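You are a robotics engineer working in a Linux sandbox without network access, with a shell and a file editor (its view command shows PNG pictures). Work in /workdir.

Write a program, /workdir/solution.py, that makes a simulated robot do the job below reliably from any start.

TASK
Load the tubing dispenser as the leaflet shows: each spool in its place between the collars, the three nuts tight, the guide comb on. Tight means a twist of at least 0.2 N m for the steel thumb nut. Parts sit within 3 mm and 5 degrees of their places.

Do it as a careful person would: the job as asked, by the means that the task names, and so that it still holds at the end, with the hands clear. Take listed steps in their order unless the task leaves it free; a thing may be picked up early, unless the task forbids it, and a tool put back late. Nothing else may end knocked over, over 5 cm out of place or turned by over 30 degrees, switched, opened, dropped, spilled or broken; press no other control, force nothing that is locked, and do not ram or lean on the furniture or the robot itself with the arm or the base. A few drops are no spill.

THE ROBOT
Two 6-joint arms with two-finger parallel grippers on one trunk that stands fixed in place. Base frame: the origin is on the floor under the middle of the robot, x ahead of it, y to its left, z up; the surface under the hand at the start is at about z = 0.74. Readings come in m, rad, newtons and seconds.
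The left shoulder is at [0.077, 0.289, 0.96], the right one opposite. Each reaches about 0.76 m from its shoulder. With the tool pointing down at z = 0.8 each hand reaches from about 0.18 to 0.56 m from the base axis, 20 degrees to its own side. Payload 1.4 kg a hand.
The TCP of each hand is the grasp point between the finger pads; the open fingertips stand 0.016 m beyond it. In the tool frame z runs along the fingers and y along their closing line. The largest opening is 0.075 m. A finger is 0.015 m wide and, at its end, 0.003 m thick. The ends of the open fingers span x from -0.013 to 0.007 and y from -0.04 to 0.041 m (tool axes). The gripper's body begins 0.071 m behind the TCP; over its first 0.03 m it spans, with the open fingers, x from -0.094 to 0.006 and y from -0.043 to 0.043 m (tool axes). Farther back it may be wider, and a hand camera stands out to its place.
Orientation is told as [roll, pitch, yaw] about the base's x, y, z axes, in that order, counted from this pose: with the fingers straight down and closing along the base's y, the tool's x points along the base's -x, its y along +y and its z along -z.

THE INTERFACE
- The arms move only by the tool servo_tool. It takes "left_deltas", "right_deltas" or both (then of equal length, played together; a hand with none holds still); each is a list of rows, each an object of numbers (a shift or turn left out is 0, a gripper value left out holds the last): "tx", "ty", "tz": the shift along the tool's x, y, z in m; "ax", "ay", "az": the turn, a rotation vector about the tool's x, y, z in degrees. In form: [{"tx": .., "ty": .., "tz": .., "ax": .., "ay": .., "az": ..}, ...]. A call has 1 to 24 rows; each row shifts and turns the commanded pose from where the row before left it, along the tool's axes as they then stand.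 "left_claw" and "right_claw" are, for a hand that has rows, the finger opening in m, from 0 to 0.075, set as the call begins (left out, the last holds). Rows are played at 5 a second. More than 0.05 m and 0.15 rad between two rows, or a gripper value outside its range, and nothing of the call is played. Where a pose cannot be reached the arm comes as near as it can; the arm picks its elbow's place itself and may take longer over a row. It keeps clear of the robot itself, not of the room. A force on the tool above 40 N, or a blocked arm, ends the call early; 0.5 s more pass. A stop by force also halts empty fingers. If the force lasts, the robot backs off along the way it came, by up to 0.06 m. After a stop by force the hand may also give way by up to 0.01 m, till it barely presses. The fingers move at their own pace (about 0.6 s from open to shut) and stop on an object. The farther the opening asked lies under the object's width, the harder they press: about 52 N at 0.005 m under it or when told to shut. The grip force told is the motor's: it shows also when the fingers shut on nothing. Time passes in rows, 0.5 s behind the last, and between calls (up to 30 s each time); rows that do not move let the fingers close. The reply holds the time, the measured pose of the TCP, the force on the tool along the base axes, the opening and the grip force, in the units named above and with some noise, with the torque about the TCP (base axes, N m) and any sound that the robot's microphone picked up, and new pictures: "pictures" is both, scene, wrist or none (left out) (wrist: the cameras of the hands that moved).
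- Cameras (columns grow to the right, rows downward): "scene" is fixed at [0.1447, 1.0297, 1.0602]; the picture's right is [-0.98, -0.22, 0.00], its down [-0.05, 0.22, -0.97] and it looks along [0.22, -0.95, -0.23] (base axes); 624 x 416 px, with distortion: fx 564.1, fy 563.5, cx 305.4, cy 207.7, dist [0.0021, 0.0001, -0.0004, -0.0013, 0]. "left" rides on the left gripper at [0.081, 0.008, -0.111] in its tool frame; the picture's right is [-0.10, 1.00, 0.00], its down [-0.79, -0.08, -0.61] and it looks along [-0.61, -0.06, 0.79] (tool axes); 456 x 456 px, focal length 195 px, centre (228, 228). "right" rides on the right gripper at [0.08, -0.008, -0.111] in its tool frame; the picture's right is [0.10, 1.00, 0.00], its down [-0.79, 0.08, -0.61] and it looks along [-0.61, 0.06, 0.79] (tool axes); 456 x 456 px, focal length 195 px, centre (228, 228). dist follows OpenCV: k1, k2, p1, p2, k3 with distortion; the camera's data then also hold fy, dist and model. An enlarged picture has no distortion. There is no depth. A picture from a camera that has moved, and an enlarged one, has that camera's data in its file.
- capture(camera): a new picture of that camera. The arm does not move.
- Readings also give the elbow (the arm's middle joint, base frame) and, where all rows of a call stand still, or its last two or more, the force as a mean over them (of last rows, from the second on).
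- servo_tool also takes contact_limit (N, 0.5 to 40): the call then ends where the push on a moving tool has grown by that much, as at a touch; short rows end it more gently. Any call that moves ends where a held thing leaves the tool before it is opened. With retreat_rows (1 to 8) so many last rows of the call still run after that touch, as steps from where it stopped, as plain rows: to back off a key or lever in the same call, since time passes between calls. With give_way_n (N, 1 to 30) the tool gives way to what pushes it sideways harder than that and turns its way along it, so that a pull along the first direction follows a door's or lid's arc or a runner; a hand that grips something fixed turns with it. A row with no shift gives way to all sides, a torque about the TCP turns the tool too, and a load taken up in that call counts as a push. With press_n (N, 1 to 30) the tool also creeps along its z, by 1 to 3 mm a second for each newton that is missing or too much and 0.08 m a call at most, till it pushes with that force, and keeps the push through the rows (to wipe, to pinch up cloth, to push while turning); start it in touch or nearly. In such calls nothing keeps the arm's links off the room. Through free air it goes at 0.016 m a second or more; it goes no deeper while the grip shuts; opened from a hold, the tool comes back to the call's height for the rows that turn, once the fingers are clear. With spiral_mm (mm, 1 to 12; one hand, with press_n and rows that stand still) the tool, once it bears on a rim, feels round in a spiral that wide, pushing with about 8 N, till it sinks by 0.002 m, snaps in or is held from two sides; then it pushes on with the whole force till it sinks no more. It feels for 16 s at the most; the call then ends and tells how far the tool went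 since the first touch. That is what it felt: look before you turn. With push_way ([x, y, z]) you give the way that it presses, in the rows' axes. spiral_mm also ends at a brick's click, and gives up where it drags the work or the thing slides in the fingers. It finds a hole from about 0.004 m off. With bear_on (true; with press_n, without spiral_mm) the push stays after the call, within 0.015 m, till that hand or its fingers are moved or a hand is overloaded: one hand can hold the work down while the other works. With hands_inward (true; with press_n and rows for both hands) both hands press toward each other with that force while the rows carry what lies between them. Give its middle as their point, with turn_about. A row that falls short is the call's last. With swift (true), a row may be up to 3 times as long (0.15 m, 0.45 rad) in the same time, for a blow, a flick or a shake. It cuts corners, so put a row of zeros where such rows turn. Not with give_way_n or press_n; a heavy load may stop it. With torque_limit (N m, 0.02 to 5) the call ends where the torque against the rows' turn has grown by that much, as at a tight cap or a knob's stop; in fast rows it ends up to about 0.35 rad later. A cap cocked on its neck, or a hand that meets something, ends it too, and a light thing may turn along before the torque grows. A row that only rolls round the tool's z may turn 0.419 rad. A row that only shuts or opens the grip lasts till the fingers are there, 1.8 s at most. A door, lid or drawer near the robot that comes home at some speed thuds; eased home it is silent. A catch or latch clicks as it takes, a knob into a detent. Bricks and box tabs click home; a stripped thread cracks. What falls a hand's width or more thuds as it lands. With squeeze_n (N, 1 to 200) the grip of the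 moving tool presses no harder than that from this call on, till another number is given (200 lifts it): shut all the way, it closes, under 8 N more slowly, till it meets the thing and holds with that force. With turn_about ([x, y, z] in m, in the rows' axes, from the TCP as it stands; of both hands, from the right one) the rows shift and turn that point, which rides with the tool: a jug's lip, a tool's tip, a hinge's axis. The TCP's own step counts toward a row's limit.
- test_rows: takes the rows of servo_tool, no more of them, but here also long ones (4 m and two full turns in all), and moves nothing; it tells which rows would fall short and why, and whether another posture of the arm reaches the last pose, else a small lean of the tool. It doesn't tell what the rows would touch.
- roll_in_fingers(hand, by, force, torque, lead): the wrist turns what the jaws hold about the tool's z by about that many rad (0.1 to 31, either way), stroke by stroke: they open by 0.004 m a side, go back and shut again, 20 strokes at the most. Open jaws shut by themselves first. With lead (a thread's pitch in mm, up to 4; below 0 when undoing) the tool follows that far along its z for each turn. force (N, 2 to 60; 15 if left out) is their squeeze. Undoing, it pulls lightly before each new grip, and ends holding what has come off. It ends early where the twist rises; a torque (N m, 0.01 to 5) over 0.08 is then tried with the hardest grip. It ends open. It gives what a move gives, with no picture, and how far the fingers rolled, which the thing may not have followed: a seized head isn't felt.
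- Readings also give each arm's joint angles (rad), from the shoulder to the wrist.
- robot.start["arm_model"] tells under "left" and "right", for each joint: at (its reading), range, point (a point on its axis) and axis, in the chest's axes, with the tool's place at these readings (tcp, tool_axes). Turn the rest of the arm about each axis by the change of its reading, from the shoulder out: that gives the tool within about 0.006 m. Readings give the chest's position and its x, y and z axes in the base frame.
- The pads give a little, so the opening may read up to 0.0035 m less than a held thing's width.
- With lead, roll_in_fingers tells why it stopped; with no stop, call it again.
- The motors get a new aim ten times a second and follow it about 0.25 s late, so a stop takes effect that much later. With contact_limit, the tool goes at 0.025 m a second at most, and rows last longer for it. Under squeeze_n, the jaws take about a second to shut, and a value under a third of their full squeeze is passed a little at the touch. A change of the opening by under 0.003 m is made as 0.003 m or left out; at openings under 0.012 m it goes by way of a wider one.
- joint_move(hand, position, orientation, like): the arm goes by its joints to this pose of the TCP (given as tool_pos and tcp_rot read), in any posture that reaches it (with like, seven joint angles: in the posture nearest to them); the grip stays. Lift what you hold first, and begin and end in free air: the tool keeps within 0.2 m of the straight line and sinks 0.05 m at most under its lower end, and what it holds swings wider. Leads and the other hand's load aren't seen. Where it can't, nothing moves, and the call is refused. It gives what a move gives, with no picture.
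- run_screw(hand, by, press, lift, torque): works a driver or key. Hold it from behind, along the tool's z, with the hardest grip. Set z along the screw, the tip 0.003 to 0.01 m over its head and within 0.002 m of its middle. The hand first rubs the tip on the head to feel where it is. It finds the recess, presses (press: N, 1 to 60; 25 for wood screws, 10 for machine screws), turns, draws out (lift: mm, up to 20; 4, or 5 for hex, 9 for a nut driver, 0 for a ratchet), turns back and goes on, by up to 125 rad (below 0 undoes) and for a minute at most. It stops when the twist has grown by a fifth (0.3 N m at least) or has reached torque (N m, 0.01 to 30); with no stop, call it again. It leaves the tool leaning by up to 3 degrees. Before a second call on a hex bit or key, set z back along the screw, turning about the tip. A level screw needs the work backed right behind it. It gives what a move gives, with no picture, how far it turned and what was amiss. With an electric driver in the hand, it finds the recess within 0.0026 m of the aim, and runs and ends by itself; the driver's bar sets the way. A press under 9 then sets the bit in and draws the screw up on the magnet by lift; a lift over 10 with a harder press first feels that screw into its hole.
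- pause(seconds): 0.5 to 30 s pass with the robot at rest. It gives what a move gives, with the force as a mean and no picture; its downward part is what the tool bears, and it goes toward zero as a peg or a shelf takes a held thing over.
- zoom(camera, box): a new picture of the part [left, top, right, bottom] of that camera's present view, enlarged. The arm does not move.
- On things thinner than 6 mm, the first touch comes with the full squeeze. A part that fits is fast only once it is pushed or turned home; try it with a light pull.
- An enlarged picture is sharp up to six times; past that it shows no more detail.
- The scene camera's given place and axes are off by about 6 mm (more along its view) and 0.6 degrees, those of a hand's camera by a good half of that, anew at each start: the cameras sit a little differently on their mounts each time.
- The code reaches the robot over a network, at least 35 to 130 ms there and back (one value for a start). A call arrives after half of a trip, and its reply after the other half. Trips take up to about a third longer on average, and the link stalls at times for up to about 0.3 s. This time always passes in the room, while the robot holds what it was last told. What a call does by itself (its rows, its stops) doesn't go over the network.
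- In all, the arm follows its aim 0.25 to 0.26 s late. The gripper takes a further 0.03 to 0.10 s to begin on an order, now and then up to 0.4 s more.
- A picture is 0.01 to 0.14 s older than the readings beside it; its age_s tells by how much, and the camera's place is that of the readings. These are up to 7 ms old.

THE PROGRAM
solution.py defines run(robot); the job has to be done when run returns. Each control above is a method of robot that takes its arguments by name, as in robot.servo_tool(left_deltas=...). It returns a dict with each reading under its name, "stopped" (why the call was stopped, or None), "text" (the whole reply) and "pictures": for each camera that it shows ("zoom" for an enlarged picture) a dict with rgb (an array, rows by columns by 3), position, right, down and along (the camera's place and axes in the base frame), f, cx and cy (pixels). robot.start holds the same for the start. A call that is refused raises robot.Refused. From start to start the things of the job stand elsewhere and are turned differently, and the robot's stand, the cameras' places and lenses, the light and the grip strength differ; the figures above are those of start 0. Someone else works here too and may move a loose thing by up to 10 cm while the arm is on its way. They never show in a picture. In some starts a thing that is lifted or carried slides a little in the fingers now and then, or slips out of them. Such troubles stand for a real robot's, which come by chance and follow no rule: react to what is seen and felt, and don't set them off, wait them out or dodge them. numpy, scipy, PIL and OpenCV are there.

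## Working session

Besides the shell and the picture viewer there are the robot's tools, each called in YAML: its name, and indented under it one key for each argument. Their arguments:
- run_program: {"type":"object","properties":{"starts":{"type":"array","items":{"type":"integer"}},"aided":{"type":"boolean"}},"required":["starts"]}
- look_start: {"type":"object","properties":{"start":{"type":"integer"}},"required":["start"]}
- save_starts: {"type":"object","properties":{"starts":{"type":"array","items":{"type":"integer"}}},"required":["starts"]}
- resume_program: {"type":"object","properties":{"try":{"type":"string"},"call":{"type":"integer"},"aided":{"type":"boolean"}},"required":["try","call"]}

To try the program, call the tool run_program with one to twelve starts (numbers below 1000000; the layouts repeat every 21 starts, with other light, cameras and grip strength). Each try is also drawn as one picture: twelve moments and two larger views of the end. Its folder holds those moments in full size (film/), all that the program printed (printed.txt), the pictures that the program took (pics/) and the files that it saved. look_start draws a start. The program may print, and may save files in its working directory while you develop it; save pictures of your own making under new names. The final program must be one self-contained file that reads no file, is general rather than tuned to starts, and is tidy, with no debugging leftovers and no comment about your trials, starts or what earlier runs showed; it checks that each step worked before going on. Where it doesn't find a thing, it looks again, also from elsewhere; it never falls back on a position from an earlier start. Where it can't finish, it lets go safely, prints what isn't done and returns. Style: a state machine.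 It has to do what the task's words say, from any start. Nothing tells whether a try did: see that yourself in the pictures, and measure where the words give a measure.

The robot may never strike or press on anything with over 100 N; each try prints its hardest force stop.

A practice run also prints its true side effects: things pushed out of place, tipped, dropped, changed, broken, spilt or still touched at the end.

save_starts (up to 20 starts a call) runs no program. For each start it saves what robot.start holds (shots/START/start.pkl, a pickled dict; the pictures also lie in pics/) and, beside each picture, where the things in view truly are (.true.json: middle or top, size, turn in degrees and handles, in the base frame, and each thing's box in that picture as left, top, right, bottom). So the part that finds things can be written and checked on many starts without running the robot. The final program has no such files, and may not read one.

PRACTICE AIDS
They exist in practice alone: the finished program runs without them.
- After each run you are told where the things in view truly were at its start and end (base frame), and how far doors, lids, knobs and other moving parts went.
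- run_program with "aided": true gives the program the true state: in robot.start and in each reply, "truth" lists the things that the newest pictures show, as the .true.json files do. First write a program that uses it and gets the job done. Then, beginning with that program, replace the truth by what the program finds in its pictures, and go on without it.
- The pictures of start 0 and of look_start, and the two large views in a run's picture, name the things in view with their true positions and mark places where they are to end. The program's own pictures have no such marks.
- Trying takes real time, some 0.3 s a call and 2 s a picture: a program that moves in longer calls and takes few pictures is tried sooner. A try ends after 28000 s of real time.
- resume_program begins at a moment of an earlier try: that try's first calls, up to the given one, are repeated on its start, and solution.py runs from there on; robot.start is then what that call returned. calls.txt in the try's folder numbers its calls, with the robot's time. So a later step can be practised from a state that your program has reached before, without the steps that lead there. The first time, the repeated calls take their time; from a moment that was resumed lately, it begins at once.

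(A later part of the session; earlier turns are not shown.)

run_program:
  starts: [43,44,45,46,47,48,50,52,53,54,55,58]
  aided: true

```text
start 43: the program ran to its end; ended at 1477 s after 667 calls; force stops 0; side effects: none; picture: runs/035_start43/film.png
truly, at the start (base frame, m): brass foot collar middle [0.385, -0.141, 0.75], turned -98.0 degrees; brass foot collar middle [0.376, -0.202, 0.75], turned -98.0 degrees; brass foot collar middle [0.367, -0.264, 0.75], turned -98.0 degrees; black tubing spool middle [0.392, 0.416, 0.762], turned 4.0 degrees; red tubing spool middle [0.347, 0.3, 0.762], turned -156.0 degrees; blue tubing spool middle [0.472, 0.451, 0.762], turned 44.0 degrees; black spacer middle [0.446, -0.15, 0.753], turned -98.0 degrees; black spacer middle [0.437, -0.211, 0.753], turned -98.0 degrees; black spacer middle [0.428, -0.273, 0.753], turned -98.0 degrees; yellow tubing spool middle [0.508, 0.371, 0.762], turned -76.0 degrees; green tubing spool middle [0.311, 0.381, 0.762], turned -36.0 degrees; orange tubing spool middle [0.427, 0.335, 0.762], turned -116.0 degrees; white brake collar middle [0.508, -0.159, 0.75], turned -98.0 degrees; white brake collar middle [0.499, -0.22, 0.75], turned -98.0 degrees; white brake collar middle [0.49, -0.282, 0.75], turned -98.0 degrees; top bar middle [0.285, 0.059, 0.746], turned -86.0 degrees
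truly, at the end (base frame, m): brass foot collar middle [0.438, 0.158, 0.758], turned -65.0 degrees; brass foot collar middle [0.439, 0.07, 0.758], turned -71.0 degrees; brass foot collar middle [0.439, -0.018, 0.758], turned -77.0 degrees; black tubing spool middle [0.438, 0.158, 0.782], turned -36.0 degrees; red tubing spool middle [0.438, 0.07, 0.782], turned 173.0 degrees; blue tubing spool middle [0.438, -0.018, 0.782], turned -15.0 degrees; black spacer middle [0.438, 0.158, 0.809], turned -69.0 degrees; black spacer middle [0.439, 0.07, 0.809], turned -68.0 degrees; black spacer middle [0.439, -0.017, 0.809], turned -66.0 degrees; yellow tubing spool middle [0.438, 0.158, 0.836], turned -105.0 degrees; green tubing spool middle [0.439, 0.07, 0.836], turned -83.0 degrees; orange tubing spool middle [0.438, -0.018, 0.836], turned -162.0 degrees; white brake collar middle [0.439, 0.07, 0.86], turned -70.0 degrees; white brake collar middle [0.438, -0.018, 0.86], turned -74.0 degrees; white brake collar middle [0.438, 0.158, 0.86], turned -51.0 degrees; top bar middle [0.438, 0.07, 0.873], turned -90.0 degrees
Step 20: the left arm was stopped in row 23 (left hand): the held thing left the tool; the commanded pose is now the measured one.
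Step 20: the fingers did not get the nut.
The dispenser is loaded.
placed 20 tight 3 calls 667 real 2365 s

start 44: the program ran to its end; ended at 1760 s after 890 calls; force stops 0; side effects: none; picture: runs/035_start44/film.png
truly, at the start (base frame, m): brass foot collar middle [0.401, -0.223, 0.75], turned -101.0 degrees; brass foot collar middle [0.389, -0.284, 0.75], turned -101.0 degrees; brass foot collar middle [0.378, -0.345, 0.75], turned -101.0 degrees; black tubing spool middle [0.528, 0.359, 0.762], turned -16.0 degrees; red tubing spool middle [0.446, 0.266, 0.762], turned -176.0 degrees; blue tubing spool middle [0.616, 0.365, 0.762], turned 24.0 degrees; black spacer middle [0.462, -0.235, 0.753], turned -101.0 degrees; black spacer middle [0.45, -0.295, 0.753], turned -101.0 degrees; black spacer middle [0.439, -0.356, 0.753], turned -101.0 degrees; yellow tubing spool middle [0.622, 0.277, 0.762], turned -96.0 degrees; green tubing spool middle [0.44, 0.354, 0.762], turned -56.0 degrees; orange tubing spool middle [0.534, 0.271, 0.762], turned -136.0 degrees; white brake collar middle [0.523, -0.246, 0.75], turned -101.0 degrees; white brake collar middle [0.511, -0.307, 0.75], turned -101.0 degrees; white brake collar middle [0.5, -0.368, 0.75], turned -101.0 degrees; top bar middle [0.676, -0.073, 0.746], turned 89.0 degrees
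truly, at the end (base frame, m): brass foot collar middle [0.541, 0.019, 0.758], turned -74.0 degrees; brass foot collar middle [0.54, -0.068, 0.758], turned -67.0 degrees; black tubing spool middle [0.54, 0.108, 0.782], turned -45.0 degrees; red tubing spool middle [0.54, 0.02, 0.782], turned 158.0 degrees; blue tubing spool middle [0.54, -0.068, 0.782], turned 0.0 degrees; black spacer middle [0.54, 0.108, 0.809], turned -71.0 degrees; black spacer middle [0.54, 0.021, 0.809], turned -69.0 degrees; black spacer middle [0.54, -0.068, 0.809], turned -66.0 degrees; yellow tubing spool middle [0.54, 0.108, 0.836], turned -116.0 degrees; green tubing spool middle [0.541, 0.02, 0.836], turned -95.0 degrees; orange tubing spool middle [0.54, -0.068, 0.836], turned -171.0 degrees; white brake collar middle [0.541, 0.02, 0.86], turned -78.0 degrees; white brake collar middle [0.54, -0.068, 0.86], turned -74.0 degrees; white brake collar middle [0.54, 0.108, 0.86], turned -51.0 degrees; top bar middle [0.54, 0.019, 0.873], turned 90.0 degrees; tube guide comb middle [0.49, 0.02, 0.767], turned -90.0 degrees
Step 13: the white collar does not go on.
Step 13: the right hand does not get to its goal.
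The dispenser is loaded.
placed 20 tight 3 calls 890 real 2820 s

start 45: the program ran to its end; ended at 149 s after 95 calls; force stops 0; side effects: none; picture: runs/035_start45/film.png
truly, at the start (base frame, m): brass foot collar middle [0.421, -0.114, 0.75], turned -76.0 degrees; brass foot collar middle [0.436, -0.174, 0.75], turned -76.0 degrees; brass foot collar middle [0.451, -0.234, 0.75], turned -76.0 degrees; black tubing spool middle [0.437, 0.495, 0.762], turned -30.0 degrees; red tubing spool middle [0.335, 0.425, 0.762], turned 170.0 degrees; blue tubing spool middle [0.524, 0.479, 0.762], turned 10.0 degrees; black spacer middle [0.482, -0.099, 0.753], turned -76.0 degrees; black spacer middle [0.496, -0.16, 0.753], turned -76.0 degrees; black spacer middle [0.511, -0.22, 0.753], turned -76.0 degrees; yellow tubing spool middle [0.508, 0.393, 0.762], turned -110.0 degrees; green tubing spool middle [0.351, 0.511, 0.762], turned -70.0 degrees; orange tubing spool middle [0.422, 0.409, 0.762], turned -150.0 degrees; white brake collar middle [0.542, -0.085, 0.75], turned -76.0 degrees; white brake collar middle [0.557, -0.145, 0.75], turned -76.0 degrees; white brake collar middle [0.571, -0.205, 0.75], turned -76.0 degrees; top bar middle [0.34, 0.153, 0.746], turned -89.0 degrees
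truly, at the end (base frame, m): brass foot collar middle [0.44, 0.258, 0.758], turned -30.0 degrees; brass foot collar middle [0.44, 0.17, 0.758], turned -43.0 degrees; brass foot collar middle [0.44, 0.082, 0.758], turned -41.0 degrees; black tubing spool middle [0.437, 0.495, 0.762], turned -30.0 degrees; red tubing spool middle [0.335, 0.425, 0.762], turned 170.0 degrees; blue tubing spool middle [0.524, 0.479, 0.762], turned 10.0 degrees; black spacer middle [0.482, -0.099, 0.753], turned -76.0 degrees; black spacer middle [0.496, -0.16, 0.753], turned -76.0 degrees; black spacer middle [0.511, -0.22, 0.753], turned -76.0 degrees; yellow tubing spool middle [0.508, 0.393, 0.762], turned -110.0 degrees; green tubing spool middle [0.351, 0.511, 0.762], turned -70.0 degrees; orange tubing spool middle [0.422, 0.409, 0.762], turned -150.0 degrees; white brake collar middle [0.542, -0.085, 0.75], turned -76.0 degrees; white brake collar middle [0.557, -0.145, 0.75], turned -76.0 degrees; white brake collar middle [0.571, -0.205, 0.75], turned -76.0 degrees; top bar middle [0.34, 0.153, 0.746], turned -89.0 degrees
Step 4: no spool is to be found.
Step 4: no spool is to be found.
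Step 4: no spool is to be found.
Step 4: no spool is to be found.
Step 4: no spool is to be found.
Step 4: no spool is to be found.
Not done. Not in place: black spool, red spool, blue spool, spacer, spacer, spacer, yellow spool, green spool, orange spool, white collar, white collar, white collar, bar, nut, nut, nut, comb. Nuts not tight: 3.
placed 3 tight 0 calls 95 real 242 s

start 46: the program ran to its end; ended at 1518 s after 708 calls; force stops 0; side effects: none; picture: runs/035_start46/film.png
truly, at the start (base frame, m): brass foot collar middle [0.359, -0.244, 0.75], turned -90.0 degrees; brass foot collar middle [0.359, -0.306, 0.75], turned -90.0 degrees; brass foot collar middle [0.359, -0.368, 0.75], turned -90.0 degrees; black tubing spool middle [0.409, 0.387, 0.762], turned -27.0 degrees; red tubing spool middle [0.311, 0.311, 0.762], turned 173.0 degrees; blue tubing spool middle [0.497, 0.376, 0.762], turned 13.0 degrees; black spacer middle [0.421, -0.244, 0.753], turned -90.0 degrees; black spacer middle [0.421, -0.306, 0.753], turned -90.0 degrees; black spacer middle [0.421, -0.368, 0.753], turned -90.0 degrees; yellow tubing spool middle [0.486, 0.289, 0.762], turned -107.0 degrees; green tubing spool middle [0.322, 0.398, 0.762], turned -67.0 degrees; orange tubing spool middle [0.398, 0.3, 0.762], turned -147.0 degrees; white brake collar middle [0.483, -0.244, 0.75], turned -90.0 degrees; white brake collar middle [0.483, -0.306, 0.75], turned -90.0 degrees; white brake collar middle [0.483, -0.368, 0.75], turned -90.0 degrees; top bar middle [0.559, -0.027, 0.746], turned -80.0 degrees
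truly, at the end (base frame, m): brass foot collar middle [0.439, 0.108, 0.758], turned -53.0 degrees; brass foot collar middle [0.439, 0.02, 0.758], turned -47.0 degrees; black tubing spool middle [0.44, 0.108, 0.782], turned -68.0 degrees; red tubing spool middle [0.439, 0.02, 0.782], turned 136.0 degrees; blue tubing spool middle [0.439, -0.068, 0.782], turned -41.0 degrees; black spacer middle [0.439, 0.108, 0.809], turned -51.0 degrees; black spacer middle [0.439, 0.02, 0.809], turned -47.0 degrees; black spacer middle [0.439, -0.068, 0.809], turned -45.0 degrees; yellow tubing spool middle [0.44, 0.108, 0.836], turned -132.0 degrees; green tubing spool middle [0.439, 0.02, 0.836], turned -123.0 degrees; orange tubing spool middle [0.439, -0.069, 0.836], turned 170.0 degrees; white brake collar middle [0.44, 0.108, 0.86], turned -50.0 degrees; white brake collar middle [0.439, -0.068, 0.86], turned -56.0 degrees; white brake collar middle [0.439, 0.02, 0.86], turned -38.0 degrees; top bar middle [0.44, 0.021, 0.873], turned -91.0 degrees; tube guide comb middle [0.389, 0.02, 0.767], turned 90.0 degrees
Step 7: the spacer is not where it was.
Step 17: the right arm was stopped in row 5 (right hand): the held thing left the tool; the commanded pose is now the measured one.
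The dispenser is loaded.
placed 20 tight 3 calls 708 real 2426 s

start 47: the program ran to its end; ended at 1548 s after 719 calls; force stops 0; side effects: none; picture: runs/035_start47/film.png
truly, at the start (base frame, m): brass foot collar middle [0.416, -0.252, 0.75], turned -80.0 degrees; brass foot collar middle [0.426, -0.313, 0.75], turned -80.0 degrees; brass foot collar middle [0.437, -0.374, 0.75], turned -80.0 degrees; black tubing spool middle [0.529, 0.414, 0.762], turned -10.0 degrees; red tubing spool middle [0.458, 0.312, 0.762], turned -170.0 degrees; blue tubing spool middle [0.616, 0.429, 0.762], turned 30.0 degrees; black spacer middle [0.477, -0.241, 0.753], turned -80.0 degrees; black spacer middle [0.487, -0.302, 0.753], turned -80.0 degrees; black spacer middle [0.498, -0.364, 0.753], turned -80.0 degrees; yellow tubing spool middle [0.631, 0.342, 0.762], turned -90.0 degrees; green tubing spool middle [0.443, 0.398, 0.762], turned -50.0 degrees; orange tubing spool middle [0.545, 0.327, 0.762], turned -130.0 degrees; white brake collar middle [0.538, -0.231, 0.75], turned -80.0 degrees; white brake collar middle [0.548, -0.292, 0.75], turned -80.0 degrees; white brake collar middle [0.559, -0.353, 0.75], turned -80.0 degrees; top bar middle [0.42, 0.043, 0.746], turned 78.0 degrees
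truly, at the end (base frame, m): brass foot collar middle [0.54, 0.107, 0.758], turned -47.0 degrees; brass foot collar middle [0.54, 0.02, 0.758], turned -42.0 degrees; brass foot collar middle [0.54, -0.068, 0.758], turned -42.0 degrees; black tubing spool middle [0.54, 0.108, 0.782], turned -56.0 degrees; red tubing spool middle [0.54, 0.02, 0.782], turned 158.0 degrees; blue tubing spool middle [0.539, -0.068, 0.782], turned -43.0 degrees; black spacer middle [0.54, 0.108, 0.809], turned -48.0 degrees; black spacer middle [0.54, 0.02, 0.809], turned -36.0 degrees; black spacer middle [0.54, -0.068, 0.809], turned -43.0 degrees; yellow tubing spool middle [0.54, 0.108, 0.836], turned -117.0 degrees; green tubing spool middle [0.54, 0.02, 0.836], turned -95.0 degrees; orange tubing spool middle [0.539, -0.068, 0.836], turned -172.0 degrees; white brake collar middle [0.54, 0.108, 0.86], turned -48.0 degrees; white brake collar middle [0.54, 0.02, 0.86], turned -47.0 degrees; white brake collar middle [0.539, -0.068, 0.86], turned -40.0 degrees; top bar middle [0.539, 0.019, 0.873], turned 90.0 degrees
Step 8: the spacer is not where it was.
Step 8: the right hand does not get to its goal.
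Step 8: the spacer is not where it was.
The dispenser is loaded.
placed 20 tight 3 calls 719 real 2491 s

start 48: the program ran to its end; ended at 1494 s after 702 calls; force stops 0; side effects: none; picture: runs/035_start48/film.png
truly, at the start (base frame, m): brass foot collar middle [0.463, -0.094, 0.75], turned -91.0 degrees; brass foot collar middle [0.462, -0.156, 0.75], turned -91.0 degrees; brass foot collar middle [0.46, -0.218, 0.75], turned -91.0 degrees; black tubing spool middle [0.492, 0.474, 0.762], turned -31.0 degrees; red tubing spool middle [0.389, 0.404, 0.762], turned 169.0 degrees; blue tubing spool middle [0.579, 0.458, 0.762], turned 9.0 degrees; black spacer middle [0.525, -0.096, 0.753], turned -91.0 degrees; black spacer middle [0.524, -0.158, 0.753], turned -91.0 degrees; black spacer middle [0.522, -0.22, 0.753], turned -91.0 degrees; yellow tubing spool middle [0.562, 0.371, 0.762], turned -111.0 degrees; green tubing spool middle [0.406, 0.491, 0.762], turned -71.0 degrees; orange tubing spool middle [0.476, 0.388, 0.762], turned -151.0 degrees; white brake collar middle [0.587, -0.097, 0.75], turned -91.0 degrees; white brake collar middle [0.586, -0.159, 0.75], turned -91.0 degrees; white brake collar middle [0.584, -0.221, 0.75], turned -91.0 degrees; top bar middle [0.364, 0.06, 0.746], turned -98.0 degrees
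truly, at the end (base frame, m): brass foot collar middle [0.491, 0.208, 0.758], turned -59.0 degrees; brass foot collar middle [0.49, 0.12, 0.758], turned -59.0 degrees; black tubing spool middle [0.49, 0.207, 0.782], turned -56.0 degrees; red tubing spool middle [0.491, 0.12, 0.782], turned 127.0 degrees; blue tubing spool middle [0.49, 0.032, 0.782], turned -28.0 degrees; black spacer middle [0.49, 0.208, 0.809], turned -61.0 degrees; black spacer middle [0.49, 0.12, 0.809], turned -64.0 degrees; black spacer middle [0.49, 0.032, 0.809], turned -63.0 degrees; yellow tubing spool middle [0.49, 0.208, 0.836], turned -132.0 degrees; green tubing spool middle [0.491, 0.119, 0.836], turned -125.0 degrees; orange tubing spool middle [0.49, 0.032, 0.836], turned 163.0 degrees; white brake collar middle [0.49, 0.208, 0.86], turned -79.0 degrees; white brake collar middle [0.49, 0.032, 0.86], turned -69.0 degrees; white brake collar middle [0.49, 0.12, 0.86], turned -55.0 degrees; top bar middle [0.49, 0.12, 0.873], turned -90.0 degrees; tube guide comb middle [0.44, 0.12, 0.767], turned -90.0 degrees
The dispenser is loaded.
placed 20 tight 3 calls 702 real 2408 s

start 50: the program ran to its end; ended at 1460 s after 678 calls; force stops 0; side effects: none; picture: runs/035_start50/film.png
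truly, at the start (base frame, m): brass foot collar middle [0.389, -0.282, 0.75], turned -74.0 degrees; brass foot collar middle [0.407, -0.341, 0.75], turned -74.0 degrees; brass foot collar middle [0.424, -0.401, 0.75], turned -74.0 degrees; black tubing spool middle [0.465, 0.411, 0.762], turned -6.0 degrees; red tubing spool middle [0.401, 0.304, 0.762], turned -166.0 degrees; blue tubing spool middle [0.55, 0.432, 0.762], turned 34.0 degrees; black spacer middle [0.449, -0.264, 0.753], turned -74.0 degrees; black spacer middle [0.466, -0.324, 0.753], turned -74.0 degrees; black spacer middle [0.483, -0.384, 0.753], turned -74.0 degrees; yellow tubing spool middle [0.571, 0.347, 0.762], turned -86.0 degrees; green tubing spool middle [0.379, 0.389, 0.762], turned -46.0 degrees; orange tubing spool middle [0.486, 0.325, 0.762], turned -126.0 degrees; white brake collar middle [0.508, -0.247, 0.75], turned -74.0 degrees; white brake collar middle [0.526, -0.307, 0.75], turned -74.0 degrees; white brake collar middle [0.543, -0.366, 0.75], turned -74.0 degrees; top bar middle [0.658, 0.07, 0.746], turned 86.0 degrees
truly, at the end (base frame, m): brass foot collar middle [0.489, 0.02, 0.758], turned -30.0 degrees; brass foot collar middle [0.49, -0.067, 0.758], turned -29.0 degrees; black tubing spool middle [0.488, 0.108, 0.782], turned -45.0 degrees; red tubing spool middle [0.489, 0.021, 0.782], turned 161.0 degrees; blue tubing spool middle [0.49, -0.068, 0.782], turned -25.0 degrees; black spacer middle [0.487, 0.109, 0.809], turned -33.0 degrees; black spacer middle [0.489, 0.021, 0.809], turned -32.0 degrees; black spacer middle [0.49, -0.067, 0.809], turned -36.0 degrees; yellow tubing spool middle [0.488, 0.109, 0.836], turned -116.0 degrees; green tubing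 spool middle [0.489, 0.021, 0.836], turned -96.0 degrees; orange tubing spool middle [0.49, -0.068, 0.836], turned -170.0 degrees; white brake collar middle [0.488, 0.109, 0.86], turned -34.0 degrees; white brake collar middle [0.489, 0.021, 0.86], turned -62.0 degrees; white brake collar middle [0.49, -0.068, 0.86], turned -36.0 degrees; top bar middle [0.488, 0.021, 0.873], turned 90.0 degrees; tube guide comb middle [0.438, 0.02, 0.767], turned -89.0 degrees
Step 14: the right hand does not get to its goal.
Step 20: the left arm was stopped in row 20 (left hand): the held thing left the tool; the commanded pose is now the measured one.
The dispenser is loaded.
placed 20 tight 3 calls 678 real 2401 s

start 52: the program ran to its end; ended at 1541 s after 710 calls; force stops 0; side effects: none; picture: runs/035_start52/film.png
truly, at the start (base frame, m): brass foot collar middle [0.465, -0.223, 0.75], turned -111.0 degrees; brass foot collar middle [0.442, -0.28, 0.75], turned -111.0 degrees; brass foot collar middle [0.419, -0.338, 0.75], turned -111.0 degrees; black tubing spool middle [0.366, 0.383, 0.762], turned -20.0 degrees; red tubing spool middle [0.278, 0.295, 0.762], turned -180.0 degrees; blue tubing spool middle [0.454, 0.383, 0.762], turned 20.0 degrees; black spacer middle [0.522, -0.245, 0.753], turned -111.0 degrees; black spacer middle [0.5, -0.303, 0.753], turned -111.0 degrees; black spacer middle [0.477, -0.361, 0.753], turned -111.0 degrees; yellow tubing spool middle [0.454, 0.295, 0.762], turned -100.0 degrees; green tubing spool middle [0.278, 0.383, 0.762], turned -60.0 degrees; orange tubing spool middle [0.366, 0.295, 0.762], turned -140.0 degrees; white brake collar middle [0.58, -0.268, 0.75], turned -111.0 degrees;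 white brake collar middle [0.557, -0.326, 0.75], turned -111.0 degrees; white brake collar middle [0.535, -0.383, 0.75], turned -111.0 degrees; top bar middle [0.319, -0.029, 0.746], turned 101.0 degrees
truly, at the end (base frame, m): brass foot collar middle [0.44, 0.02, 0.758], turned -70.0 degrees; brass foot collar middle [0.44, -0.069, 0.758], turned -78.0 degrees; black tubing spool middle [0.44, 0.107, 0.782], turned -64.0 degrees; red tubing spool middle [0.439, 0.02, 0.782], turned 126.0 degrees; blue tubing spool middle [0.44, -0.069, 0.782], turned -37.0 degrees; black spacer middle [0.439, 0.019, 0.809], turned -74.0 degrees; black spacer middle [0.44, 0.108, 0.809], turned -64.0 degrees; black spacer middle [0.439, -0.068, 0.809], turned -72.0 degrees; yellow tubing spool middle [0.439, 0.107, 0.836], turned -127.0 degrees; green tubing spool middle [0.44, 0.019, 0.836], turned -159.0 degrees; orange tubing spool middle [0.439, -0.069, 0.836], turned 176.0 degrees; white brake collar middle [0.439, 0.019, 0.86], turned -73.0 degrees; white brake collar middle [0.439, -0.069, 0.86], turned -78.0 degrees; white brake collar middle [0.439, 0.107, 0.86], turned -55.0 degrees; top bar middle [0.439, 0.02, 0.873], turned 90.0 degrees; tube guide comb middle [0.39, 0.019, 0.767], turned 90.0 degrees
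The dispenser is loaded.
placed 20 tight 3 calls 710 real 2508 s

start 53: the program ran to its end; ended at 1429 s after 680 calls; force stops 0; side effects: none; picture: runs/035_start53/film.png
truly, at the start (base frame, m): brass foot collar middle [0.437, -0.207, 0.75], turned -96.0 degrees; brass foot collar middle [0.431, -0.269, 0.75], turned -96.0 degrees; brass foot collar middle [0.425, -0.33, 0.75], turned -96.0 degrees; black tubing spool middle [0.541, 0.392, 0.762], turned -15.0 degrees; red tubing spool middle [0.46, 0.297, 0.762], turned -175.0 degrees; blue tubing spool middle [0.628, 0.399, 0.762], turned 25.0 degrees; black spacer middle [0.499, -0.213, 0.753], turned -96.0 degrees; black spacer middle [0.493, -0.275, 0.753], turned -96.0 degrees; black spacer middle [0.487, -0.337, 0.753], turned -96.0 degrees; yellow tubing spool middle [0.636, 0.311, 0.762], turned -95.0 degrees; green tubing spool middle [0.453, 0.385, 0.762], turned -55.0 degrees; orange tubing spool middle [0.548, 0.304, 0.762], turned -135.0 degrees; white brake collar middle [0.561, -0.219, 0.75], turned -96.0 degrees; white brake collar middle [0.555, -0.281, 0.75], turned -96.0 degrees; white brake collar middle [0.548, -0.343, 0.75], turned -96.0 degrees; top bar middle [0.425, -0.023, 0.746], turned -80.0 degrees
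truly, at the end (base frame, m): brass foot collar middle [0.537, 0.108, 0.758], turned -64.0 degrees; brass foot collar middle [0.538, 0.021, 0.758], turned -65.0 degrees; black tubing spool middle [0.537, 0.108, 0.782], turned -48.0 degrees; red tubing spool middle [0.538, 0.021, 0.782], turned 156.0 degrees; blue tubing spool middle [0.539, -0.068, 0.782], turned 11.0 degrees; black spacer middle [0.537, 0.108, 0.809], turned -66.0 degrees; black spacer middle [0.538, 0.021, 0.809], turned -64.0 degrees; black spacer middle [0.539, -0.068, 0.809], turned -64.0 degrees; yellow tubing spool middle [0.537, 0.108, 0.836], turned -118.0 degrees; green tubing spool middle [0.538, 0.02, 0.836], turned -97.0 degrees; orange tubing spool middle [0.539, -0.068, 0.836], turned -172.0 degrees; white brake collar middle [0.539, -0.068, 0.86], turned -79.0 degrees; white brake collar middle [0.538, 0.02, 0.86], turned -63.0 degrees; white brake collar middle [0.538, 0.108, 0.86], turned -49.0 degrees; top bar middle [0.538, 0.02, 0.873], turned -89.0 degrees; tube guide comb middle [0.488, 0.02, 0.767], turned -89.0 degrees
The dispenser is loaded.
placed 20 tight 3 calls 680 real 2413 s

start 54: the program ran to its end; ended at 1424 s after 635 calls; force stops 0; side effects: none; picture: runs/035_start54/film.png
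truly, at the start (base frame, m): brass foot collar middle [0.457, -0.225, 0.75], turned -70.0 degrees; brass foot collar middle [0.478, -0.283, 0.75], turned -70.0 degrees; brass foot collar middle [0.499, -0.341, 0.75], turned -70.0 degrees; black tubing spool middle [0.442, 0.377, 0.762], turned -17.0 degrees; red tubing spool middle [0.359, 0.284, 0.762], turned -177.0 degrees; blue tubing spool middle [0.53, 0.382, 0.762], turned 23.0 degrees; black spacer middle [0.515, -0.204, 0.753], turned -70.0 degrees; black spacer middle [0.536, -0.262, 0.753], turned -70.0 degrees; black spacer middle [0.557, -0.32, 0.753], turned -70.0 degrees; yellow tubing spool middle [0.535, 0.295, 0.762], turned -97.0 degrees; green tubing spool middle [0.354, 0.372, 0.762], turned -57.0 degrees; orange tubing spool middle [0.447, 0.289, 0.762], turned -137.0 degrees; white brake collar middle [0.574, -0.183, 0.75], turned -70.0 degrees; white brake collar middle [0.595, -0.241, 0.75], turned -70.0 degrees; white brake collar middle [0.615, -0.299, 0.75], turned -70.0 degrees; top bar middle [0.346, 0.059, 0.746], turned -88.0 degrees
truly, at the end (base frame, m): brass foot collar middle [0.49, 0.158, 0.758], turned -39.0 degrees; brass foot collar middle [0.49, 0.07, 0.758], turned -28.0 degrees; black tubing spool middle [0.491, 0.158, 0.782], turned -47.0 degrees; red tubing spool middle [0.49, 0.07, 0.782], turned 158.0 degrees; blue tubing spool middle [0.489, -0.018, 0.782], turned -24.0 degrees; black spacer middle [0.49, 0.158, 0.809], turned -34.0 degrees; black spacer middle [0.491, -0.018, 0.809], turned -39.0 degrees; black spacer middle [0.491, 0.07, 0.809], turned -26.0 degrees; yellow tubing spool middle [0.49, 0.158, 0.836], turned -116.0 degrees; green tubing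 spool middle [0.49, 0.069, 0.836], turned -100.0 degrees; orange tubing spool middle [0.49, -0.019, 0.836], turned -173.0 degrees; white brake collar middle [0.49, 0.158, 0.86], turned -35.0 degrees; white brake collar middle [0.49, -0.018, 0.86], turned -44.0 degrees; white brake collar middle [0.49, 0.07, 0.86], turned -27.0 degrees; top bar middle [0.49, 0.07, 0.873], turned -90.0 degrees; tube guide comb middle [0.44, 0.07, 0.767], turned -90.0 degrees
Step 14: the right hand does not get to its goal.
The dispenser is loaded.
placed 20 tight 3 calls 635 real 2278 s

start 55: the program ran to its end; ended at 1555 s after 758 calls; force stops 0; side effects: none; picture: runs/035_start55/film.png
truly, at the start (base frame, m): brass foot collar middle [0.398, -0.138, 0.75], turned -103.0 degrees; brass foot collar middle [0.384, -0.198, 0.75], turned -103.0 degrees; brass foot collar middle [0.371, -0.259, 0.75], turned -103.0 degrees; black tubing spool middle [0.463, 0.379, 0.762], turned -25.0 degrees; red tubing spool middle [0.368, 0.299, 0.762], turned 175.0 degrees; blue tubing spool middle [0.551, 0.372, 0.762], turned 15.0 degrees; black spacer middle [0.459, -0.151, 0.753], turned -103.0 degrees; black spacer middle [0.445, -0.212, 0.753], turned -103.0 degrees; black spacer middle [0.431, -0.272, 0.753], turned -103.0 degrees; yellow tubing spool middle [0.543, 0.284, 0.762], turned -105.0 degrees; green tubing spool middle [0.376, 0.387, 0.762], turned -65.0 degrees; orange tubing spool middle [0.456, 0.292, 0.762], turned -145.0 degrees; white brake collar middle [0.519, -0.165, 0.75], turned -103.0 degrees; white brake collar middle [0.505, -0.226, 0.75], turned -103.0 degrees; white brake collar middle [0.492, -0.286, 0.75], turned -103.0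 degrees; top bar middle [0.372, 0.067, 0.746], turned -88.0 degrees
truly, at the end (base frame, m): brass foot collar middle [0.49, 0.158, 0.758], turned -69.0 degrees; brass foot collar middle [0.49, 0.07, 0.758], turned -79.0 degrees; black tubing spool middle [0.49, 0.158, 0.782], turned -55.0 degrees; red tubing spool middle [0.49, 0.07, 0.782], turned 157.0 degrees; blue tubing spool middle [0.489, -0.018, 0.782], turned -29.0 degrees; black spacer middle [0.49, 0.157, 0.809], turned -73.0 degrees; black spacer middle [0.49, 0.07, 0.809], turned -75.0 degrees; black spacer middle [0.49, -0.019, 0.809], turned -77.0 degrees; yellow tubing spool middle [0.49, 0.158, 0.836], turned -120.0 degrees; green tubing spool middle [0.49, 0.069, 0.836], turned -108.0 degrees; orange tubing spool middle [0.49, -0.019, 0.836], turned 180.0 degrees; white brake collar middle [0.49, -0.018, 0.86], turned -86.0 degrees; white brake collar middle [0.49, 0.07, 0.86], turned -72.0 degrees; white brake collar middle [0.49, 0.158, 0.86], turned -60.0 degrees; top bar middle [0.489, 0.069, 0.873], turned -90.0 degrees; tube guide comb middle [0.439, 0.07, 0.767], turned -90.0 degrees
The dispenser is loaded.
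placed 20 tight 3 calls 758 real 2584 s

start 58: the program ran to its end; ended at 1096 s after 675 calls; force stops 0; side effects: none; picture: runs/035_start58/film.png
truly, at the start (base frame, m): brass foot collar middle [0.437, -0.273, 0.75], turned -64.0 degrees; brass foot collar middle [0.464, -0.329, 0.75], turned -64.0 degrees; brass foot collar middle [0.491, -0.384, 0.75], turned -64.0 degrees; black tubing spool middle [0.577, 0.39, 0.762], turned -13.0 degrees; red tubing spool middle [0.5, 0.292, 0.762], turned -173.0 degrees; blue tubing spool middle [0.664, 0.4, 0.762], turned 27.0 degrees; black spacer middle [0.492, -0.246, 0.753], turned -64.0 degrees; black spacer middle [0.52, -0.301, 0.753], turned -64.0 degrees; black spacer middle [0.547, -0.357, 0.753], turned -64.0 degrees; yellow tubing spool middle [0.675, 0.313, 0.762], turned -93.0 degrees; green tubing spool middle [0.49, 0.38, 0.762], turned -53.0 degrees; orange tubing spool middle [0.587, 0.303, 0.762], turned -133.0 degrees; white brake collar middle [0.548, -0.219, 0.75], turned -64.0 degrees; white brake collar middle [0.575, -0.274, 0.75], turned -64.0 degrees; white brake collar middle [0.602, -0.33, 0.75], turned -64.0 degrees; top bar middle [0.47, 0.024, 0.746], turned -96.0 degrees
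truly, at the end (base frame, m): brass foot collar middle [0.589, 0.108, 0.758], turned -28.0 degrees; brass foot collar middle [0.59, -0.068, 0.758], turned -29.0 degrees; black tubing spool middle [0.59, 0.108, 0.782], turned -43.0 degrees; red tubing spool middle [0.59, 0.02, 0.782], turned 159.0 degrees; blue tubing spool middle [0.59, -0.069, 0.782], turned 10.0 degrees; black spacer middle [0.589, 0.108, 0.809], turned -32.0 degrees; black spacer middle [0.59, 0.02, 0.809], turned -33.0 degrees; black spacer middle [0.591, -0.068, 0.809], turned -34.0 degrees; yellow tubing spool middle [0.589, 0.108, 0.836], turned -114.0 degrees; green tubing spool middle [0.59, 0.02, 0.836], turned -90.0 degrees; orange tubing spool middle [0.591, -0.068, 0.836], turned -169.0 degrees; white brake collar middle [0.589, 0.108, 0.86], turned -15.0 degrees; white brake collar middle [0.59, 0.02, 0.86], turned -36.0 degrees; white brake collar middle [0.59, -0.068, 0.86], turned -45.0 degrees; top bar middle [0.589, 0.021, 0.873], turned -90.0 degrees; tube guide comb middle [0.417, 0.044, 0.755], turned -91.0 degrees
Step 13: the right hand does not get to its goal.
Step 13: the right hand does not get to its goal.
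Step 19: the nut is not in its place.
Step 19: the nut is not where it was.
Step 19: no nut is to be found.
Step 19: the nut is not where it was.
Step 19: no nut is to be found.
Step 19: the nut is not where it was.
Not done. Not in place: nut, comb. Nuts not tight: 3.
placed 18 tight 0 calls 675 real 1653 s
```

```bash
cd /workdir; ls; wc -l src/*.py; cp -r src tmp/src_035; ls runs | tail -30
```

```text
__pycache__
dev
pics
runs
shots
solution.py
src
start0
tmp
  179 src/a_geometry.py
  188 src/b_shapes.py
  159 src/c_belief.py
  202 src/d_vision.py
  150 src/d_vision2.py
  191 src/e_motion.py
  212 src/f_bench.py
  213 src/g_plan.py
  448 src/h_job.py
 1942 total
032_start10
032_start15
032_start18
032_start23
032_start30
032_start37
032_start39
032_start7
032_start9
033_start18
034_start0
034_start15
034_start18
034_start21
034_start28
034_start31
034_start36
034_start39
035_start43
035_start44
035_start45
035_start46
035_start47
035_start48
035_start50
035_start52
035_start53
035_start54
035_start55
035_start58
```

```bash
cd /workdir; cat runs/035_start45/printed.txt | tail -30; cat dev/sh.sh; tail -c 3000 runs/035_start45/notes.txt
```

```text
Step 4: no spool is to be found.
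Step 4: no spool is to be found.
Step 4: no spool is to be found.
Step 4: no spool is to be found.
Step 4: no spool is to be found.
Step 4: no spool is to be found.
Not done. Not in place: black spool, red spool, blue spool, spacer, spacer, spacer, yellow spool, green spool, orange spool, white collar, white collar, white collar, bar, nut, nut, nut, comb. Nuts not tight: 3.
placed 3 tight 0 calls 95 real 242 s
#!/bin/bash
awk -v a=$2 -v b=$3 '{n=substr($1,2)+0; if(n>=a&&n<=b)print}' /workdir/runs/$1/notes.txt | sed -E 's/[a-z ]+ 0\.00\/0//g' | grep -v "   way\|   slid 1" | cut -c1-${4:-150}
-0.2] [0.2, -1.1, 0.8]
[47]    low 49.50 50.22 [0.8, 0.5, 1.1]
[47] == release 0
[49] == check 0
[50]    fit brass collar 0.81/98 | 
[50]    confirm brass collar [81.3]
[50] == choose 1
[50]    way (0, 30, 1) 0.02
[50] == approach 1 brass collar left tilt 45 merit 0.91 seat  lean 0 0.00
[51]    way (0, 2, 1) 0.02
[53]    fit brass collar 0.78/135 | space 0.21/143 white 0.21/125
[53]    confirm brass collar [77.6]
[55]    fit brass collar 0.78/135 | 
[55]    confirm brass collar [78.]
[56]    land [ 0.8 -0.8] high [-1.2]
[56] == pick 1
[59]    fit brass collar 0.85/108 | space 0.07/13
[59]    confirm brass collar [85.3]
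[59]    slid 1 [0.1 0.6]
[59] == carry 1
[59]    way (0, 30, 1) 0.02
[61]    fit base 0.69/488 | space 0.39/142
[61]    confirm base [69.5]
[61] == insert 1
[62]    fit brass collar 0.81/108 | 
[62]    confirm brass collar [80.9]
[62]    slid 1 [0.2 0.5]
[63]    land [0.1 0. ] high [0.6]
[64]    sunk -10.25 [ 0.1 -0.1] [-0.5, -0.6, 1.3]
[65]    low 29.70 30.90 [1.1, 0.2, 0.4]
[65] == release 1
[67] == check 1
[68]    fit brass collar 0.90/99 | 
[68]    confirm brass collar [90.5]
[68] == choose 2
[68]    way (0, 30, 1) 0.02
[68] == approach 2 brass collar right tilt 30 merit 0.94 seat  lean 0 0.00
[69]    way (0, 1) 0.02
[70]    way (0, 1) 0.02
[72]    fit brass collar 0.79/133 | space 0.18/142 white 0.23/79 white 0.11/9 nut 0.00/1 nut 0.00/5
[72]    confirm brass collar [79.2]
[74]    fit brass collar 0.86/133 | space 0.18/65
[74]    confirm brass collar [86.1]
[75]    land [ 0.3 -0.3] high [-0.3]
[75] == pick 2
[78]    fit brass collar 0.96/107 | space 0.18/52 white 0.11/13 nut 0.14/6
[78]    confirm brass collar [95.6]
[78]    slid 1 [0.9 0.3]
[78] == carry 2
[78]    way (0, 30, 1) 0.02
[80]    fit base 0.80/588 brass collar 0.85/82 brass collar 0.85/99 | spool 0.40/158
[80]    confirm base [81.2]
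[80] == insert 2
[81]    fit brass collar 0.93/109 | 
[81]    confirm brass collar [93.4]
[81]    slid 1 [0.3 0.1]
[82]    land [-0.2  0.6] high [1.2]
[83]    sunk -11.41 [0.7 1.8] [-0.1, 1.1, 0.9]
[84]    low 49.50 49.47 [1.1, -0.1, -0.6]
[84] == release 2
[86] == check 2
[87]    fit brass collar 0.93/100 | 
[87]    confirm brass collar [92.9]
[87] == choose 3
[87] PRINT Step 4: no spool is to be found.
[87] == recover 3
[88] == search 3
[88] == choose 3
[88] PRINT Step 4: no spool is to be found.
[88] == recover 3
[89] == search 3
[89] == choose 3
[89] PRINT Step 4: no spool is to be found.
[89] == recover 3
[90] == search 3
[90] == choose 3
[90] PRINT Step 4: no spool is to be found.
[90] == recover 3
[91] == search 3
[91] == choose 3
[91] PRINT Step 4: no spool is to be found.
[91] == recover 3
[92] == search 3
[92] == choose 3
[92] PRINT Step 4: no spool is to be found.
[92] == give_up 3
[93]    way (0, 1) 0.02
[95] PRINT Not done. Not in place: black spool, red spool, blue spool, spacer, spacer, spacer, yellow spool, green spool, orange spool, white collar, white collar, white collar, bar, nut, nut, nut, comb. Nuts not tight: 3.
```

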